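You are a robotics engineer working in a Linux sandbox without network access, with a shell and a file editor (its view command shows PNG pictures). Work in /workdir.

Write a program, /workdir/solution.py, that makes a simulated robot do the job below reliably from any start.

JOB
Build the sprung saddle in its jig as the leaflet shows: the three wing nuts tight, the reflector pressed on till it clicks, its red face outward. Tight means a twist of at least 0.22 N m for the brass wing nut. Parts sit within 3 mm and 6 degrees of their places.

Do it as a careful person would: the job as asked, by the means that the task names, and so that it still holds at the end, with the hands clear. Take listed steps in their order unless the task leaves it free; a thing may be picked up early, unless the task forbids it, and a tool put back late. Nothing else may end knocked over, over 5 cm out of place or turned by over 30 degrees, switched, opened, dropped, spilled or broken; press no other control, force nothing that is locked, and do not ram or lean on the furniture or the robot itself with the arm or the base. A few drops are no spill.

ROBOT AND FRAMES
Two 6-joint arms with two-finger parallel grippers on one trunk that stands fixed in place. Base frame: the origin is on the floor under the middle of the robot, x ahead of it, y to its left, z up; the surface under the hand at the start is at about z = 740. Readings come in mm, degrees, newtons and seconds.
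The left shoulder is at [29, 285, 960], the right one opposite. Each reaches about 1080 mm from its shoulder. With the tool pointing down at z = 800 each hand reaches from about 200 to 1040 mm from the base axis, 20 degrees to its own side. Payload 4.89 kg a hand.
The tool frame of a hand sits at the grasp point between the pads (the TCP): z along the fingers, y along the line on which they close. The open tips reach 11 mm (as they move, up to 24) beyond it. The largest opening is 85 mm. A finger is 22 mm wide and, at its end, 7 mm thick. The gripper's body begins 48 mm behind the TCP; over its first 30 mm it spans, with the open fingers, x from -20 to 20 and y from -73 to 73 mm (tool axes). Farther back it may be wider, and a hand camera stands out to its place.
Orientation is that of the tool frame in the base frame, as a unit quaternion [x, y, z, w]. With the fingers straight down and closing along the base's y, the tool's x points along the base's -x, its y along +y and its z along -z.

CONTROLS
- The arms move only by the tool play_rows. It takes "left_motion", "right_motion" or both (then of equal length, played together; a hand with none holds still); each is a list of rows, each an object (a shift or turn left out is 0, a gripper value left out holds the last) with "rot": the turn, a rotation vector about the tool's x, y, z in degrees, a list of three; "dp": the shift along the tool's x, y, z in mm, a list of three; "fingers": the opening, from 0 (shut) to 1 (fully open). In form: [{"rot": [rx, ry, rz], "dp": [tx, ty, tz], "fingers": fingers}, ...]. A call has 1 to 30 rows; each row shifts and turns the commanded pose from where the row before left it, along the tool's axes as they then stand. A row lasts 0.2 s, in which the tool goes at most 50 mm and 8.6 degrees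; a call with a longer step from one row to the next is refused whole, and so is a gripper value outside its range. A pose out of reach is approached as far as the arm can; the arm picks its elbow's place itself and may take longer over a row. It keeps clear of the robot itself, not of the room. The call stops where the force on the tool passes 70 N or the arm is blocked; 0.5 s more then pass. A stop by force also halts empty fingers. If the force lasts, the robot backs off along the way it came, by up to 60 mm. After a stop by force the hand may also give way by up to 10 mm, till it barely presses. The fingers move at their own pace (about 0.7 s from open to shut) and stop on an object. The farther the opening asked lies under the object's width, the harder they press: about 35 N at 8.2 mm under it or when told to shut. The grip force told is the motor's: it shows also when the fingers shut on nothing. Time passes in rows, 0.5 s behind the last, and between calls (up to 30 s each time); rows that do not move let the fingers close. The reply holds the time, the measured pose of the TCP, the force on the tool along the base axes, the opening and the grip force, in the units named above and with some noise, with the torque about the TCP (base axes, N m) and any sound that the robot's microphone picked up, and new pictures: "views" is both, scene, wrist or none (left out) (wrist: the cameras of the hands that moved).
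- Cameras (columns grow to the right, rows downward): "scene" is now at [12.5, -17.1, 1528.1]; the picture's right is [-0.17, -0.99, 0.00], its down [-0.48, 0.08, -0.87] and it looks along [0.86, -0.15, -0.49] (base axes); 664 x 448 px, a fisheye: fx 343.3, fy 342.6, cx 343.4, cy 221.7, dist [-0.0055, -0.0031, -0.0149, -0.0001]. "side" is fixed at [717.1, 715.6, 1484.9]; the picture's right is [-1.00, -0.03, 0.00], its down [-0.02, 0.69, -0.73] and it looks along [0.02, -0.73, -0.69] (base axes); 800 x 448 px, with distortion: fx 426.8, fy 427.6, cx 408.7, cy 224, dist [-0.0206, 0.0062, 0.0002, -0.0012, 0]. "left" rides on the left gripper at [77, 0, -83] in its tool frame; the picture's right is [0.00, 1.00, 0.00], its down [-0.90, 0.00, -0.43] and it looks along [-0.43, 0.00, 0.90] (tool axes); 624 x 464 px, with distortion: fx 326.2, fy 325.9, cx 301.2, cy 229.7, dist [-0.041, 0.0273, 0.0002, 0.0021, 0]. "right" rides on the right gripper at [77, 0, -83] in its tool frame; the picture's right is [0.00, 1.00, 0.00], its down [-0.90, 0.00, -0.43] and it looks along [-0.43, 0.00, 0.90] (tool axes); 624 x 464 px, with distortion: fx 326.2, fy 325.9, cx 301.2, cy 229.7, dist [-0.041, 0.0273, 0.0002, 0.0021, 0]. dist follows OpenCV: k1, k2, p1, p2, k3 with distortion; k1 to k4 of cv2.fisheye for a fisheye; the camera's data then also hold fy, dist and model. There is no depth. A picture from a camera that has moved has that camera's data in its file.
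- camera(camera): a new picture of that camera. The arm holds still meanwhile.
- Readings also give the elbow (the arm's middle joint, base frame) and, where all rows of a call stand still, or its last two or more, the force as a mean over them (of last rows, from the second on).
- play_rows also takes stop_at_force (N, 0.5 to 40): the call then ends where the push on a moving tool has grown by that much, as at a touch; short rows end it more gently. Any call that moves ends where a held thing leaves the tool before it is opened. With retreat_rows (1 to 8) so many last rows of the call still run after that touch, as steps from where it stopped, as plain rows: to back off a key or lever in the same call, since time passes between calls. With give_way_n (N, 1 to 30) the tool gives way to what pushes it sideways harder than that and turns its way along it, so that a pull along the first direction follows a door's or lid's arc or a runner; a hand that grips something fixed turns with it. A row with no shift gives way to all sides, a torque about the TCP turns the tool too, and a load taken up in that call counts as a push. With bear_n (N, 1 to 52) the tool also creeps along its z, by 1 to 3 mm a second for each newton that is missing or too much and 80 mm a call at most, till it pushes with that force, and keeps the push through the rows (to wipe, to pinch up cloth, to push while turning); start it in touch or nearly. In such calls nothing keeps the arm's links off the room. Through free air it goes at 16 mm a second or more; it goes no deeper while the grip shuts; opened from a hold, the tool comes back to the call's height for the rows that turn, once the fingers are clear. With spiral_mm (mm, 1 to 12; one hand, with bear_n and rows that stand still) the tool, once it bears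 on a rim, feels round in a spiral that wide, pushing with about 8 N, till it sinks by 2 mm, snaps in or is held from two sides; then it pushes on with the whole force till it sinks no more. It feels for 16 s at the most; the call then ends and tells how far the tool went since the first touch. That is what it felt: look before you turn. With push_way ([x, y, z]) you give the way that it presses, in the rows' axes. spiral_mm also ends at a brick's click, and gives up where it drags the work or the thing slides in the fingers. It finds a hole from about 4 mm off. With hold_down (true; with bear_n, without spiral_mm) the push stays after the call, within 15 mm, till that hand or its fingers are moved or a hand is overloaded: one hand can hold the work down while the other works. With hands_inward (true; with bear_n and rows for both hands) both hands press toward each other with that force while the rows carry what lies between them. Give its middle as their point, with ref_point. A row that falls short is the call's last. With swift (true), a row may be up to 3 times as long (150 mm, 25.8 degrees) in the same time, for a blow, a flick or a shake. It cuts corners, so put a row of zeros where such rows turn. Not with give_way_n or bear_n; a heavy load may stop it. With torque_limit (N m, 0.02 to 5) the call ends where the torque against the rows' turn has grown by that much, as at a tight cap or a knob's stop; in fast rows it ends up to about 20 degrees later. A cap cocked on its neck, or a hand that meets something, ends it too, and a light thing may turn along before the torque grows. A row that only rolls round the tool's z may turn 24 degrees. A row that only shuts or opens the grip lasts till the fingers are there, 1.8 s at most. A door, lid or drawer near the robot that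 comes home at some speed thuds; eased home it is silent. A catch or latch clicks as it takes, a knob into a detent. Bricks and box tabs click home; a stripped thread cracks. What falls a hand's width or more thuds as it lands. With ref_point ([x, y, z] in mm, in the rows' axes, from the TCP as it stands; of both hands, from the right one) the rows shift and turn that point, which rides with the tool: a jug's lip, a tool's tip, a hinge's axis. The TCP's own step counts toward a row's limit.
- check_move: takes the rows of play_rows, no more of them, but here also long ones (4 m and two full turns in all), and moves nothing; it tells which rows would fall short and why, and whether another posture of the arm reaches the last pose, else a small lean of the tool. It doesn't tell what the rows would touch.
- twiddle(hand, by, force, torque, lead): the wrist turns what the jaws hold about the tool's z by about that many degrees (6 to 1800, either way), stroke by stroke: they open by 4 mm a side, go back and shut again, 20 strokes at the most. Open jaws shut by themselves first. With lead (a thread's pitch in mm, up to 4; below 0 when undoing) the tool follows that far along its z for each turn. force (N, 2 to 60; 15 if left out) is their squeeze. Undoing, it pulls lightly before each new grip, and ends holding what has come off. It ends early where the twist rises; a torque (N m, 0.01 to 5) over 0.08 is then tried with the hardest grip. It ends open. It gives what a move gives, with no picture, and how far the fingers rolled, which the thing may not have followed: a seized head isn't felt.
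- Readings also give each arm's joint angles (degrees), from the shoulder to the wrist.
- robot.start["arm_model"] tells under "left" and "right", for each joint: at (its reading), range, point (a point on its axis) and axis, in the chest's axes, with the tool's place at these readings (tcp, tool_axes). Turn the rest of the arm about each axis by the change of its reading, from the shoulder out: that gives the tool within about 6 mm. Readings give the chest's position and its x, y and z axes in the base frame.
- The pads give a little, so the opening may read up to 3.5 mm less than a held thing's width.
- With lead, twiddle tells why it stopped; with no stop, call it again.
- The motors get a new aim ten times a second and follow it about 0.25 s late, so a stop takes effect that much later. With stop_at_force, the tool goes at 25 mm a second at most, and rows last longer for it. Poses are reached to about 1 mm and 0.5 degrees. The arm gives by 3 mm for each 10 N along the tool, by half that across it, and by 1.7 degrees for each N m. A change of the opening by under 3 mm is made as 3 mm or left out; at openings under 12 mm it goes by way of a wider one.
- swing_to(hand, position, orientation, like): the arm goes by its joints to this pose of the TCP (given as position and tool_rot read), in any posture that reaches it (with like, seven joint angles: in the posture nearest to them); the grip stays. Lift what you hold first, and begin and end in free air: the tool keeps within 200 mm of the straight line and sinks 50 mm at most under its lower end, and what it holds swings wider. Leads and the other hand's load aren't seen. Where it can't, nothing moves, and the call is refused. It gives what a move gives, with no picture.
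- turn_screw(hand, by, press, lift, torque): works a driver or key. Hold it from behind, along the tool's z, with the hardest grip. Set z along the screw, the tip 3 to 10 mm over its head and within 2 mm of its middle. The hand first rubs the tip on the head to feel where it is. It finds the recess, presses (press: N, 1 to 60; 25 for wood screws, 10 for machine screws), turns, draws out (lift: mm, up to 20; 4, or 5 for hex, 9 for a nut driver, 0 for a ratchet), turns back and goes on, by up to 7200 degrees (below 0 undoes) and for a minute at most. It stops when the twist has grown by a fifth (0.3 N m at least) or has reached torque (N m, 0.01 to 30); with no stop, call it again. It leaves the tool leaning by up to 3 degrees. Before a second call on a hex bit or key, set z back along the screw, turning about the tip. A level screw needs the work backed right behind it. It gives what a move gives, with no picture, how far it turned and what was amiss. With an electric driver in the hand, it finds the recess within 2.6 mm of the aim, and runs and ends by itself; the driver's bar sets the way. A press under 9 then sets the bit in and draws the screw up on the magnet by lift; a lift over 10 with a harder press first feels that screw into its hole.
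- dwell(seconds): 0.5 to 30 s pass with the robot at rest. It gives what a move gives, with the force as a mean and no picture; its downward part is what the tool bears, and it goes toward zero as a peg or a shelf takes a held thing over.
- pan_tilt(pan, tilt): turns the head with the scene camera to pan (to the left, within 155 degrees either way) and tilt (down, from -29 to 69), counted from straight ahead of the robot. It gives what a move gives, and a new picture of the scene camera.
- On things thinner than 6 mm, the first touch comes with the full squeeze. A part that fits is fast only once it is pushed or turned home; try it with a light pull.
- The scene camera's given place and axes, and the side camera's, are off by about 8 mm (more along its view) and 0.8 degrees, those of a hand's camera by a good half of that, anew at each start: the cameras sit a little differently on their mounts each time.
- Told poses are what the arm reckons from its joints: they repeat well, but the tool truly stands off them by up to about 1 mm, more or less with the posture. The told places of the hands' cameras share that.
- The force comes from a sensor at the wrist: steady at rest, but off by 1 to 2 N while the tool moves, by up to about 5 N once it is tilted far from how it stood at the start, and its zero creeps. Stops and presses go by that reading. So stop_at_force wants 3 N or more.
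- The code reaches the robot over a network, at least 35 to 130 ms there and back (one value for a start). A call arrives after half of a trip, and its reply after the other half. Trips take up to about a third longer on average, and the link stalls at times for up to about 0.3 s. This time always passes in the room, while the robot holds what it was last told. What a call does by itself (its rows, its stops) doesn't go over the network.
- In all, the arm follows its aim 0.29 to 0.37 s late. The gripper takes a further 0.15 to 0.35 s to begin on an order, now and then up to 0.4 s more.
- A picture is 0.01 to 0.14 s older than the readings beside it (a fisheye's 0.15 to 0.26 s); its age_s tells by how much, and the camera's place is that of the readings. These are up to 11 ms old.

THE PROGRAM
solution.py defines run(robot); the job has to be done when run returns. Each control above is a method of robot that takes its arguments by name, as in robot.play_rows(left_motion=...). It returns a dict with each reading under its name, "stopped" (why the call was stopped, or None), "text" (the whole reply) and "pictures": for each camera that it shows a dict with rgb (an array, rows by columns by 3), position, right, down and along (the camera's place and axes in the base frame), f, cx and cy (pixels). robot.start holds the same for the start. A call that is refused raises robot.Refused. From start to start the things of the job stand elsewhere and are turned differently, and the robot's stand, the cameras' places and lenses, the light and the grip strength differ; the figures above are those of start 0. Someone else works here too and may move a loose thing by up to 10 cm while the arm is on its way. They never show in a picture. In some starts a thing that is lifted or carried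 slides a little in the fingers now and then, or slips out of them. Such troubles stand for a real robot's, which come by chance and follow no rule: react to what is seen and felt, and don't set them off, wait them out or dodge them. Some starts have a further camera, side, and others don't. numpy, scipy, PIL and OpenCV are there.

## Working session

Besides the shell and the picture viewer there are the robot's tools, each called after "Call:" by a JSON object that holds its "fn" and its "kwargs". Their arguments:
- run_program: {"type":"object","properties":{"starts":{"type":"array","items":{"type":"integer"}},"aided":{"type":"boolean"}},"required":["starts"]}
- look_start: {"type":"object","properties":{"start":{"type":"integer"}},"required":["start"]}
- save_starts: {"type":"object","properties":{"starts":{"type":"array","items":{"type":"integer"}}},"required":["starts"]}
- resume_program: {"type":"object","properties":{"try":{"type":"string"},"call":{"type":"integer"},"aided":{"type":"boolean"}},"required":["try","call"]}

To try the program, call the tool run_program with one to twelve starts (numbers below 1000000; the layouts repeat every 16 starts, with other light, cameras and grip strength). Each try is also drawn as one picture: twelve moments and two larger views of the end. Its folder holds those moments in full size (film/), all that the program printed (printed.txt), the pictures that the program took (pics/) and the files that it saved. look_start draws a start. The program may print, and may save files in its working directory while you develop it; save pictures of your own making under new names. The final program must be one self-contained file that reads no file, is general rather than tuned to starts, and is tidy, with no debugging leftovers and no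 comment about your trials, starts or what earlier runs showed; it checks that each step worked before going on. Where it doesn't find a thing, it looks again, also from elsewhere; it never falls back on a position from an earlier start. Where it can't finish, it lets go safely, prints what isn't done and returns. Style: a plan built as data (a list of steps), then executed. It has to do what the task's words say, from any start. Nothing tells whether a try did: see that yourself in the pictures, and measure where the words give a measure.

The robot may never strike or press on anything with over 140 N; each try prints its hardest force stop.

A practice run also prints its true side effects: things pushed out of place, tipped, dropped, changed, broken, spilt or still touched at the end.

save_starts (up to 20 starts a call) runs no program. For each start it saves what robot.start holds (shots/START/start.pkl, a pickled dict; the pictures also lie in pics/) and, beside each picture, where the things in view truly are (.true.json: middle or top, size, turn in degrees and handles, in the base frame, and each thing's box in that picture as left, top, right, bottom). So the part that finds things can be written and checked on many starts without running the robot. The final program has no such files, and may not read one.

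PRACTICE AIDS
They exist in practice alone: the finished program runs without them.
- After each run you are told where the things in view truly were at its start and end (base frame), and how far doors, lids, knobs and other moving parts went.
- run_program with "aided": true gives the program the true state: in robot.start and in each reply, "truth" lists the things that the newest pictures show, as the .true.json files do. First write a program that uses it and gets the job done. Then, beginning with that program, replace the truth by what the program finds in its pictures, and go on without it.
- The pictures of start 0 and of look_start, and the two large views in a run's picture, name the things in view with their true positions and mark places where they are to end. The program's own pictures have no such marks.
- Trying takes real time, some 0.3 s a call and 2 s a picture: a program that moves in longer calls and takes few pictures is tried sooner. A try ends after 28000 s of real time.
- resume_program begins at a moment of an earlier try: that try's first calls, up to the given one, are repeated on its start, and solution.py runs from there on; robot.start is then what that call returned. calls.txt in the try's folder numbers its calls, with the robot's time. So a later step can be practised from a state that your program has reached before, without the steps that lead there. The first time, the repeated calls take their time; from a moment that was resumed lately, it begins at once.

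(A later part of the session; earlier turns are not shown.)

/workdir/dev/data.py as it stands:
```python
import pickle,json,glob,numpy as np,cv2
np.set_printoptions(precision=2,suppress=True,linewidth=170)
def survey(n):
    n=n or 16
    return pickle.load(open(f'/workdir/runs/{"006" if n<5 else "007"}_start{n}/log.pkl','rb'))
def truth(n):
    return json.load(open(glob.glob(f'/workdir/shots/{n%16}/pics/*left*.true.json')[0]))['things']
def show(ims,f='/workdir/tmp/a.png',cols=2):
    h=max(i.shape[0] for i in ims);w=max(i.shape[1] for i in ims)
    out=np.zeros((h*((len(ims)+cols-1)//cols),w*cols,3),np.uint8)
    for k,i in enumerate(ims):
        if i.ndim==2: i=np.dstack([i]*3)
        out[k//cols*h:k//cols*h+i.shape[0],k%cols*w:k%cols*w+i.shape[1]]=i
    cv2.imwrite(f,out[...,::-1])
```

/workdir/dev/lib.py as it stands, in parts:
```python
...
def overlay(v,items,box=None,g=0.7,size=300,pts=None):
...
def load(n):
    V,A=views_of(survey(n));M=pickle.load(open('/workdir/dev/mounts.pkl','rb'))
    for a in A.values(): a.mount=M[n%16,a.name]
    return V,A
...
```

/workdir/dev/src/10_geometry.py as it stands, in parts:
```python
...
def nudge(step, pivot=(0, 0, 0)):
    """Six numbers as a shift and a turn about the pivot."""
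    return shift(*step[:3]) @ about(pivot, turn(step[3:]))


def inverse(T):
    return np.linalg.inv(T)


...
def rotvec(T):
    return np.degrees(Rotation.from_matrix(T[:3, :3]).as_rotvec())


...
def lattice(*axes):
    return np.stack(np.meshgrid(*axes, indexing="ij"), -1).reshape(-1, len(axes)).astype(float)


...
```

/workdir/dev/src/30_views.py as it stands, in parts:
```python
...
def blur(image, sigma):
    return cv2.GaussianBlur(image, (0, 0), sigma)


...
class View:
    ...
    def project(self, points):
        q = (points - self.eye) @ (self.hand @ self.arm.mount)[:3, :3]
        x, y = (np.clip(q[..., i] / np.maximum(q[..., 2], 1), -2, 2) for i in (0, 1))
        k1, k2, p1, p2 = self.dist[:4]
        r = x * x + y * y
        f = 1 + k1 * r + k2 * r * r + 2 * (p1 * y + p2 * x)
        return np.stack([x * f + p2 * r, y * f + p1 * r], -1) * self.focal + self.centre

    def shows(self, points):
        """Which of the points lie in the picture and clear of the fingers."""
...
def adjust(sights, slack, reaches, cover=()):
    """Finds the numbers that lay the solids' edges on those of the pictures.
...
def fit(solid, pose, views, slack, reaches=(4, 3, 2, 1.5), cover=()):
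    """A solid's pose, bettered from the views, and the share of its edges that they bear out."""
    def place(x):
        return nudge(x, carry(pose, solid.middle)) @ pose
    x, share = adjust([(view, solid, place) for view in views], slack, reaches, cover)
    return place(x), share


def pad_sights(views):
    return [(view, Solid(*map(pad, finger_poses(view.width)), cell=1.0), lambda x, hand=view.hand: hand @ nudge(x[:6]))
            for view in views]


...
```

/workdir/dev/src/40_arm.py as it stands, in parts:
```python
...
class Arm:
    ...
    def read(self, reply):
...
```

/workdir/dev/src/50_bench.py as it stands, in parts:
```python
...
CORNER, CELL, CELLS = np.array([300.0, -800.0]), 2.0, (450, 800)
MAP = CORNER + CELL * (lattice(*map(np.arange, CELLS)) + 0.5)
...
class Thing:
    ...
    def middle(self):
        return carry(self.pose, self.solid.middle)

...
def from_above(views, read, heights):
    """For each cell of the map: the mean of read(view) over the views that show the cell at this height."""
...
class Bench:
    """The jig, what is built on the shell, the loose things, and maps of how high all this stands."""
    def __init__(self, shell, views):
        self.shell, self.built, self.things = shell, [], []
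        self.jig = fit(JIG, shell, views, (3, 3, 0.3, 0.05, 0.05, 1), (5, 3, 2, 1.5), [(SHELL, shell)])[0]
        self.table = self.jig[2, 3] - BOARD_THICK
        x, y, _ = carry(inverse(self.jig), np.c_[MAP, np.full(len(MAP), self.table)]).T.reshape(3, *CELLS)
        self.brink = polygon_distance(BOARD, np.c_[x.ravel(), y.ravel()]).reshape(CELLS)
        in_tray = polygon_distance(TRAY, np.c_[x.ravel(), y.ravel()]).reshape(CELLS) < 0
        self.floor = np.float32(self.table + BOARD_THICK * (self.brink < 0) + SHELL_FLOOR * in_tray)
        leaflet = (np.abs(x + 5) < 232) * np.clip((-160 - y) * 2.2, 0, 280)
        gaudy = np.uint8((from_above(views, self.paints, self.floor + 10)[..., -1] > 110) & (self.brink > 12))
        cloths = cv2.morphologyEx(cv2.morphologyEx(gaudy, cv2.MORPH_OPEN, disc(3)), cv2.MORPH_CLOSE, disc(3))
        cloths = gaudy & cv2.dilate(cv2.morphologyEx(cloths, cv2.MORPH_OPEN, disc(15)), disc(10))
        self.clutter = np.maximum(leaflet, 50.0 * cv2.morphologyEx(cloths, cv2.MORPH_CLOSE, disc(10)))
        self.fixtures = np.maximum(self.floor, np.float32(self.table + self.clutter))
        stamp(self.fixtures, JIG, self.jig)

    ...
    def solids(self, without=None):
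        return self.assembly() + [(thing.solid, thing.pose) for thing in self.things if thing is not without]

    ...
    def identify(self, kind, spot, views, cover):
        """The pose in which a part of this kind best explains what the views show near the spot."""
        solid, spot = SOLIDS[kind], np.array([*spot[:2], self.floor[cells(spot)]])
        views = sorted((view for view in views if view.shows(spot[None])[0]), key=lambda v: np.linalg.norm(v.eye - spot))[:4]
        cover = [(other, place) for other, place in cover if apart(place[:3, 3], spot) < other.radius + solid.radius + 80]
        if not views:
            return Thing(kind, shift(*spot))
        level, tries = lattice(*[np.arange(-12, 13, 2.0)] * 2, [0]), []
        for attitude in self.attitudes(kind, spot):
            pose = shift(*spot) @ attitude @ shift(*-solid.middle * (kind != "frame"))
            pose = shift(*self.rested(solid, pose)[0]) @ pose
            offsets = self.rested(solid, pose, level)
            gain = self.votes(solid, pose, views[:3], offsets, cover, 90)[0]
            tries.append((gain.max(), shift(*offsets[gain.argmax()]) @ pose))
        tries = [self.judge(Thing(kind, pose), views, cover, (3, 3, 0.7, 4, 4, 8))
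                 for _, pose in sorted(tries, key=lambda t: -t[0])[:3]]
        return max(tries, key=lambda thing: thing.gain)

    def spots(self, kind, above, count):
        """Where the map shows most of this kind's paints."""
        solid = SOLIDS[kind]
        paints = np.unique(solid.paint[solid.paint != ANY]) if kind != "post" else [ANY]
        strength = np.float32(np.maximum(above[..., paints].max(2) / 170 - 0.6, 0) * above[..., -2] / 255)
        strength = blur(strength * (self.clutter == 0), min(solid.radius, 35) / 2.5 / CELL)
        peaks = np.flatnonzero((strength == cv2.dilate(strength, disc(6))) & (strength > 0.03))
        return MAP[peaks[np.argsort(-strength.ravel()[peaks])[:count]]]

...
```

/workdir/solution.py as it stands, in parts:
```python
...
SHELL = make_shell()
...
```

View /workdir/tmp/a.png

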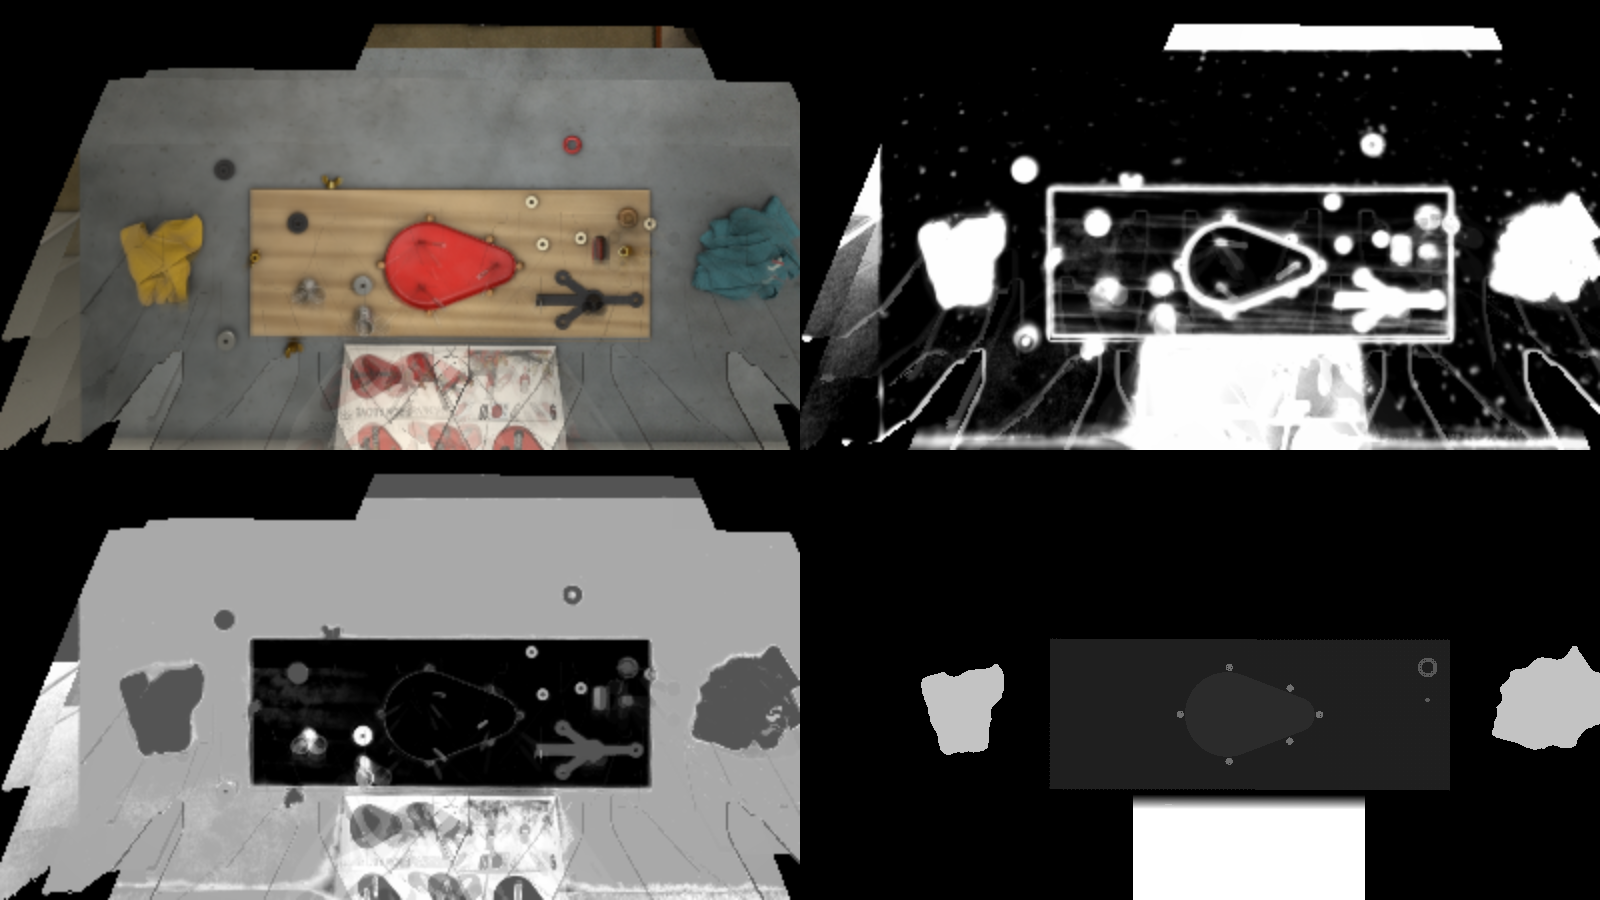

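```bash
cd /workdir && cat >> dev/src/30_views.py <<'E'


def trim_mount(arm, views, shell):
    """Betters the camera's mount with the shell, which has to stand still from view to view."""
    def place(x, hand):
        return hand @ nudge(x[:6]) @ inverse(hand) @ nudge(x[6:], shell[:3, 3]) @ shell
    sights = pad_sights(views) + [(view, SHELL, lambda x, hand=view.hand: place(x, hand)) for view in views]
    x, share = adjust(sights, (2, 2, 2, 0.4, 0.4, 0.4, 3, 3, 3, 0.05, 0.05, 1), (5, 3, 2, 1.5, 1.5))
    arm.mount = inverse(nudge(x[:6])) @ arm.mount
    return share
E
cp dev/mounts.pkl dev/mounts0.pkl; cat > /tmp/t.py <<'E'
exec(open('/workdir/dev/lib.py').read())
SH=pickle.load(open('dev/shells.pkl','rb'));M={}
for n in range(16):
    V,A=load(n)
    for a in A.values():
        vs=[v for v in V if v.arm is a];s=trim_mount(a,vs,SH[n,a.name]);M[n,a.name]=a.mount
        F,s2=fit(SHELL,SH[n,a.name],vs,(3,3,3,.05,.05,1));SH[n,a.name]=F;print(n,a.name,round(s,2),F[:3,3],end=' | ')
    print()
pickle.dump(M,open('dev/mounts.pkl','wb'));pickle.dump(SH,open('dev/shells.pkl','wb'))
E
python3 /tmp/t.py
python3 - <<'E'
p='/workdir/dev/src/50_bench.py';s=open(p).read()
s=s.replace("lattice(*[np.arange(-12, 13, 2.0)] * 2, [0]), []","lattice(*[np.linspace(-1, 1, 15) * max(12, solid.radius / 5)] * 2, [0]), []")
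s=s.replace("strength = blur(strength * (self.clutter == 0),","strength = blur(strength * self.zone,")
s=s.replace("        self.fixtures = np.maximum","        self.zone = (self.clutter == 0) & (self.brink < 260) & (MAP[:, 0].reshape(CELLS) < 1140)\n        self.fixtures = np.maximum")
open(p,'w').write(s)
E
(python3 dev/det.py 0 1 2 3 4 5 6 7 > tmp/d1.txt &  python3 dev/det.py 8 9 10 11 12 13 14 15 > tmp/d2.txt; wait); cat tmp/d1.txt tmp/d2.txt
```

```text
0 left 0.65 [830.87   4.86 748.47] | 0 right 0.69 [830.14   4.02 749.77] | 
1 left 0.72 [830.04 -46.28 749.62] | 1 right 0.74 [829.86 -45.91 748.54] | 
2 left 0.71 [830.07 -45.59 748.44] | 2 right 0.69 [829.7  -45.31 749.35] | 
3 left 0.71 [829.18   3.52 748.65] | 3 right 0.73 [830.15   4.65 749.68] | 
4 left 0.68 [830.04   3.25 749.04] | 4 right 0.68 [829.87   4.1  748.63] | 
5 left 0.71 [880.18   3.64 749.12] | 5 right 0.72 [880.13   4.   748.28] | 
6 left 0.7 [830.14   3.46 749.55] | 6 right 0.67 [830.44   4.4  749.93] | 
7 left 0.69 [829.79   3.6  748.91] | 7 right 0.69 [830.27   4.15 748.63] | 
8 left 0.71 [830.13   3.35 748.97] | 8 right 0.72 [830.18   4.15 750.03] | 
9 left 0.7 [830.36   4.03 748.39] | 9 right 0.69 [830.5    4.61 750.03] | 
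10 left 0.72 [830.72 104.29 750.09] | 10 right 0.71 [830.38 103.96 749.01] | 
11 left 0.72 [879.5  -96.54 747.72] | 11 right 0.7 [880.28 -95.12 750.18] | 
12 left 0.67 [830.25 103.94 749.11] | 12 right 0.64 [831.06 103.6  748.97] | 
13 left 0.66 [830.34 -45.94 748.66] | 13 right 0.66 [830.06 -45.52 748.67] | 
14 left 0.71 [830.11 103.65 749.56] | 14 right 0.67 [829.47 103.21 748.24] | 
15 left 0.71 [829.99 103.74 748.95] | 15 right 0.72 [829.56 104.02 750.09] | 
== 0 [830.7   4.8 748.9] [-0.33 -0.36 -0.09] times 2.1 2.1 14.9 18
   spring    [ 904. -448.  757.] tilt  94 g   490 c  0.24 s 0.34 [-0.71 -3.48  0.88]
  + reflector [835. 229. 757.] tilt  87 g  1464 c  0.23 s 0.62
  + nut       [ 971. -302.  760.] tilt   1 g   427 c  0.31 s 0.55
   - seat      [993. 127. 755.] tilt  27 g   136 c -0.33 s 0.21
   - cup       [ 990. -330.  751.] tilt  29 g   114 c  0.07 s 0.23
== 1 [830.  -46.2 749.3] [ 0.05  0.01 -0.96] times 2.0 2.1 15.2 18
   seat      [ 670. -383.  751.] tilt  19 g  1326 c  0.48 s 0.63 [-0.23  0.41 -2.1 ]
   buffer    [748. 358. 749.] tilt  28 g   327 c  0.08 s 0.61 [-0.04 -0.96 -0.84]
  + reflector [671. 115. 754.] tilt 113 g  1563 c  0.28 s 0.63
  + nut       [ 918. -438.  758.] tilt   0 g   604 c  0.43 s 0.65
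   - cup       [ 989. -242.  753.] tilt 144 g   589 c  0.27 s 0.32
   - seat      [ 990. -217.  750.] tilt 153 g    72 c -0.28 s 0.30
== 2 [829.8 -45.2 749. ] [ 0.38 -0.58 -0.86] times 1.8 2.2 14.0 16
  MISSED cup [954. -31. 755.]
  MISSED buffer [629. 303. 745.]
  + cup       [629. 302. 744.] tilt 180 g   665 c  0.10 s 0.36
  + nut       [ 940. -447.  759.] tilt   0 g   474 c  0.40 s 0.56
   - cup       [954. -30. 755.] tilt   1 g   615 c  0.23 s 0.54
   - spring    [989.  -8. 763.] tilt  93 g   320 c  0.17 s 0.23
   - collar    [801. 251. 765.] tilt  89 g   231 c -0.19 s 0.27
   - seat      [993.  85. 754.] tilt  24 g   155 c -0.19 s 0.20
== 3 [829.3   3.7 749.1] [ 0.68 -0.28 -0.94] times 1.9 2.0 13.2 18
  + reflector [796. 381. 757.] tilt  90 g  1411 c  0.20 s 0.69
  + nut       [ 824. -281.  760.] tilt   1 g   640 c  0.47 s 0.71
   - post      [ 976. -175.  759.] tilt  85 g   375 c  0.19 s 0.21
   - cup       [991.  86. 753.] tilt 151 g   301 c  0.13 s 0.21
   - post      [ 992. -295.  754.] tilt  87 g   260 c  0.11 s 0.23
   - collar    [757. -72. 768.] tilt  87 g   235 c -0.00 s 0.26
   - buffer    [1128. -241.  751.] tilt  92 g   107 c -0.11 s 0.35
== 4 [829.8   3.7 749.1] [ 0.27 -0.29 -1.  ] times 1.7 1.9 15.5 17
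   collar    [664. 217. 751.] tilt  16 g  1184 c  0.47 s 0.65 [ 0.27 -0.66 -0.25]
  + nut       [ 926. -358.  759.] tilt   1 g   555 c  0.44 s 0.61
   - post      [ 732. -205.  759.] tilt  85 g   384 c  0.11 s 0.23
   - collar    [814. 392. 767.] tilt 112 g   374 c  0.31 s 0.31
   - seat      [994. 138. 754.] tilt  24 g   145 c -0.15 s 0.21
== 5 [880.    3.9 749.1] [ 0.36 -0.32 -0.82] times 1.7 2.0 15.0 17
   seat      [ 714. -348.  751.] tilt  16 g  1277 c  0.48 s 0.67 [-0.29 -0.36 -0.29]
   nut       [ 778. -422.  747.] tilt 107 g   254 c  0.15 s 0.29 [-0.08 -0.8  -1.61]
  + nut       [ 877. -396.  760.] tilt   1 g   572 c  0.43 s 0.63
   - seat      [1030.    5.  752.] tilt 143 g   996 c -0.10 s 0.55
   - cup       [1041.  163.  753.] tilt 152 g   549 c  0.21 s 0.28
   - cup       [1040.   77.  753.] tilt 149 g   534 c  0.18 s 0.29
   - seat      [1040.  140.  754.] tilt  32 g   444 c -0.14 s 0.25
   - spring    [1038.   39.  764.] tilt  85 g   352 c  0.20 s 0.27
   - collar    [838. 300. 764.] tilt  92 g   232 c -0.22 s 0.31
   - spring    [1038.    3.  764.] tilt  95 g   167 c  0.04 s 0.24
== 6 [830.    3.8 750.1] [ 0.41 -0.55 -1.06] times 1.9 1.9 14.4 17
   collar    [676. 366. 754.] tilt  28 g  1209 c  0.46 s 0.72 [ 0.59 -0.5   0.08]
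  + nut       [1002. -332.  749.] tilt 129 g   406 c  0.37 s 0.62
   - seat      [ 988. -122.  755.] tilt  42 g   565 c -0.20 s 0.32
   - seat      [991. 122. 751.] tilt 156 g   209 c -0.21 s 0.29
   - collar    [802. 299. 765.] tilt  90 g   197 c -0.18 s 0.27
   - nut       [879. 641. 748.] tilt 110 g   194 c  0.30 s 0.22
== 7 [829.9   3.7 748.9] [ 0.13  0.03 -1.07] times 1.8 1.9 14.0 18
   spring    [ 962. -325.  770.] tilt   2 g   810 c  0.30 s 0.46 [-0.57  0.22 -2.6 ]
  + reflector [797. 247. 757.] tilt  91 g  1511 c  0.26 s 0.67
  + nut       [ 807. -315.  758.] tilt   0 g   581 c  0.38 s 0.62
   - spring    [990. 170. 761.] tilt  85 g   559 c  0.31 s 0.25
   - collar    [792. 247. 766.] tilt  92 g   486 c  0.48 s 0.29
   - seat      [990.  49. 749.] tilt 155 g   181 c -0.20 s 0.29
   - seat      [ 990. -112.  754.] tilt  36 g   171 c -0.26 s 0.23
== 8 [830.    3.9 749.8] [ 0.24 -0.28 -1.2 ] times 2.1 2.2 15.3 18
   buffer    [673. 312. 750.] tilt  31 g   522 c  0.13 s 0.67 [ 0.11 -0.23 -0.2 ]
  + reflector [807. 413. 753.] tilt  72 g  1440 c  0.25 s 0.64
  + nut       [ 878. -354.  760.] tilt   1 g   510 c  0.46 s 0.67
   - buffer    [1123. -224.  752.] tilt  87 g    80 c -0.30 s 0.32
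== 9 [830.3   4.4 749.3] [ 0.35 -0.25 -0.83] times 2.0 2.1 13.8 17
   seat      [ 732. -413.  751.] tilt  16 g  1088 c  0.47 s 0.61 [ 1.12 -0.38 -1.1 ]
   spring    [ 806. -446.  756.] tilt  93 g   674 c  0.30 s 0.33 [ 1.61 -1.12 -1.17]
   nut       [ 970. -412.  753.] tilt  33 g   456 c  0.35 s 0.55 [ 0.48 -0.11 -0.55]
  + nut       [ 791. -331.  759.] tilt   0 g   525 c  0.36 s 0.60
   - nut       [879. 638. 747.] tilt 108 g   224 c  0.39 s 0.22
   - spacer    [876. 641. 748.] tilt  89 g   188 c  0.22 s 0.22
   - collar    [802. 301. 765.] tilt  87 g   180 c -0.22 s 0.26
   - buffer    [1119. -229.  751.] tilt  94 g    51 c -0.28 s 0.31
== 10 [830.7 104.1 749.4] [-0.26 -0.11 -0.23] times 2.0 2.2 14.2 18
   seat      [ 673. -145.  753.] tilt  21 g  1227 c  0.47 s 0.65 [-0.39 -0.04 -0.33]
   spring    [ 846. -354.  757.] tilt  91 g   626 c  0.28 s 0.36 [ 1.36 -5.58  0.63]
   cup       [ 986. -170.  752.] tilt  37 g   367 c  0.02 s 0.49 [ 0.81  0.05 -0.53]
  + reflector [702. 244. 758.] tilt  91 g  1394 c  0.31 s 0.78
  + nut       [ 919. -221.  760.] tilt   1 g   563 c  0.43 s 0.65
   - post      [973. -64. 760.] tilt  90 g   498 c  0.16 s 0.23
   - nut       [878. 738. 748.] tilt 107 g   214 c  0.36 s 0.24
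   - seat      [994. 227. 755.] tilt  24 g   157 c -0.19 s 0.25
   - cup       [ 990. -244.  751.] tilt  28 g   101 c  0.10 s 0.23
   - cup       [ 989. -282.  751.] tilt  32 g    51 c  0.10 s 0.21
== 11 [879.2 -96.3 748.8] [ 0.82 -0.48 -0.96] times 1.9 2.0 14.8 18
   seat      [ 720. -453.  752.] tilt  19 g  1308 c  0.48 s 0.61 [0.86 0.43 0.06]
   cup       [ 910. -369.  754.] tilt   9 g   720 c  0.27 s 0.53 [ 0.61  0.17 -0.74]
   buffer    [723.  90. 749.] tilt  32 g   482 c  0.16 s 0.73 [ 0.18 -1.31 -1.69]
  + reflector [845. 175. 756.] tilt  90 g  1466 c  0.23 s 0.70
  + nut       [ 954. -486.  760.] tilt   0 g   535 c  0.43 s 0.61
   - spring    [1036.   85.  764.] tilt  86 g   685 c  0.40 s 0.29
   - seat      [1033.  -47.  752.] tilt 145 g   507 c -0.31 s 0.42
   - post      [1024. -214.  759.] tilt  94 g   445 c  0.19 s 0.21
   - spring    [1041. -121.  765.] tilt  96 g   207 c  0.04 s 0.25
   - cup       [1040. -380.  752.] tilt 146 g   100 c  0.03 s 0.21
== 12 [830.8 103.4 748.9] [-0.02  0.19 -0.17] times 1.9 2.0 15.3 17
  + nut       [ 929. -234.  760.] tilt   2 g   540 c  0.41 s 0.58
   - post      [ 948. -162.  801.] tilt   2 g   275 c  0.22 s 0.26
   - collar    [802. 400. 765.] tilt  90 g   178 c -0.17 s 0.26
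   - buffer    [1114.  340.  752.] tilt  88 g   126 c  0.30 s 0.26
== 13 [830.1 -45.5 748.9] [ 0.1  -0.28 -0.51] times 1.9 2.1 15.3 18
   buffer    [990. 235. 750.] tilt  24 g   420 c  0.19 s 0.65 [ 0.    0.01 -0.12]
   buffer    [811. 359. 750.] tilt  25 g   504 c  0.16 s 0.67 [-0.08  0.18  0.12]
  + reflector [683.  91. 756.] tilt  87 g  1238 c  0.19 s 0.61
  + nut       [ 833. -370.  759.] tilt   2 g   595 c  0.43 s 0.55
   - nut       [878. 592. 747.] tilt 109 g   164 c  0.33 s 0.20
   - seat      [993.  78. 755.] tilt  25 g   162 c -0.32 s 0.22
   - collar    [849.  34. 769.] tilt  91 g    78 c  0.00 s 0.22
== 14 [829.9 103.6 748.7] [-0.17 -0.03 -0.23] times 1.9 2.0 15.0 17
  MISSED cup [ 982. -348.  746.]
   nut       [ 666. -138.  748.] tilt 110 g   342 c  0.25 s 0.28 [ 2.32  0.45 -1.42]
  + cup       [991. -92. 752.] tilt 152 g   544 c  0.37 s 0.26
  + nut       [ 997. -215.  747.] tilt 110 g   191 c  0.15 s 0.30
   - post      [ 986. -205.  757.] tilt  90 g   461 c  0.10 s 0.34
   - spring    [991.  23. 760.] tilt  82 g   327 c  0.16 s 0.26
   - cup       [ 980. -348.  746.] tilt   0 g   258 c  0.01 s 0.35
   - collar    [801. 400. 765.] tilt  90 g   172 c -0.17 s 0.29
   - post      [ 636. -344.  792.] tilt   0 g   117 c  0.16 s 0.21
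   - seat      [993. 226. 754.] tilt  24 g    99 c -0.20 s 0.24
   - seat      [990. 169. 754.] tilt  31 g    97 c -0.27 s 0.22
== 15 [829.7 104.1 749.5] [ 0.13 -0.29 -0.72] times 1.8 2.0 15.1 17
   buffer    [791. 509. 751.] tilt  26 g   529 c  0.17 s 0.72 [-0.49 -0.31  0.62]
  + nut       [ 781. -271.  760.] tilt   1 g   589 c  0.32 s 0.60
   - spring    [990. 156. 763.] tilt  93 g   438 c  0.21 s 0.29
   - collar    [779. 397. 765.] tilt  89 g   427 c  0.25 s 0.32
   - post      [ 894. -310.  753.] tilt  90 g   336 c  0.12 s 0.26
   - nut       [877. 742. 748.] tilt 111 g   259 c  0.34 s 0.24
   - collar    [755.  33. 768.] tilt  89 g   204 c -0.01 s 0.27
   - buffer    [790. 399. 761.] tilt  90 g    56 c -0.38 s 0.30
```

```bash
cd /workdir && cat > /tmp/t.py <<'E'
exec(open('/workdir/dev/lib.py').read())
ims=[]
for n,k,p in((5,'reflector',(838,300)),(5,'nut',(778,-421)),(14,'nut',(664,-138)),(10,'spring',(845,-348)),(10,'spring',(950,-75))):
    V,A=load(n);sh=pickle.load(open('dev/shells.pkl','rb'))[n,'left'];B=Bench(sh,V)
    t=B.identify(k,np.array(p),V,B.solids());print(k,t.middle,rotvec(t.pose),t.gain,t.colour,t.share)
    vs=sorted((v for v in V if v.shows(t.middle[None])[0]),key=lambda v:np.linalg.norm(v.eye-t.middle))[:3]
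    for v in vs:
        u=v.project(t.middle);ims+=[overlay(v,[(t.solid,t.pose)],(*u,45)),overlay(v,[],(*u,45),pts=t.middle[None])]
    ims+=[ims[-1]*0]*(-len(ims)%6)
    if k=='reflector': print(B.spots(k,from_above(V,B.paints,B.floor+8),8))
show(ims,cols=6)
E
python3 /tmp/t.py
```

```text
reflector [844.97 299.15 763.56] [ 0.37 -1.11 89.99] 978.6492054979736 0.13193427238805194 0.6703175510498011
[[ 949.  263.]
 [ 715. -347.]
 [ 801. -311.]
 [ 583.  259.]
 [ 949.  359.]
 [1031.   -9.]
 [ 957.  -51.]
 [ 913.   87.]]
nut [ 778.32 -420.87  747.63] [104.1  -17.04  -4.92] 319.5221524678877 0.17413980520377004 0.3257957526299527
nut [ 666.27 -137.48  747.66] [ 78.74 -91.7  -67.23] 345.66751158490445 0.2528819182768473 0.2775270693345602
spring [ 846.79 -353.71  756.54] [-76.92  65.    76.09] 511.95112347499264 0.25026421076507666 0.30946284370927246
spring [950.69 -74.92 772.29] [-0.76  0.37 -3.12] 1141.0957126917265 0.3653118841055325 0.5059539647866288
```

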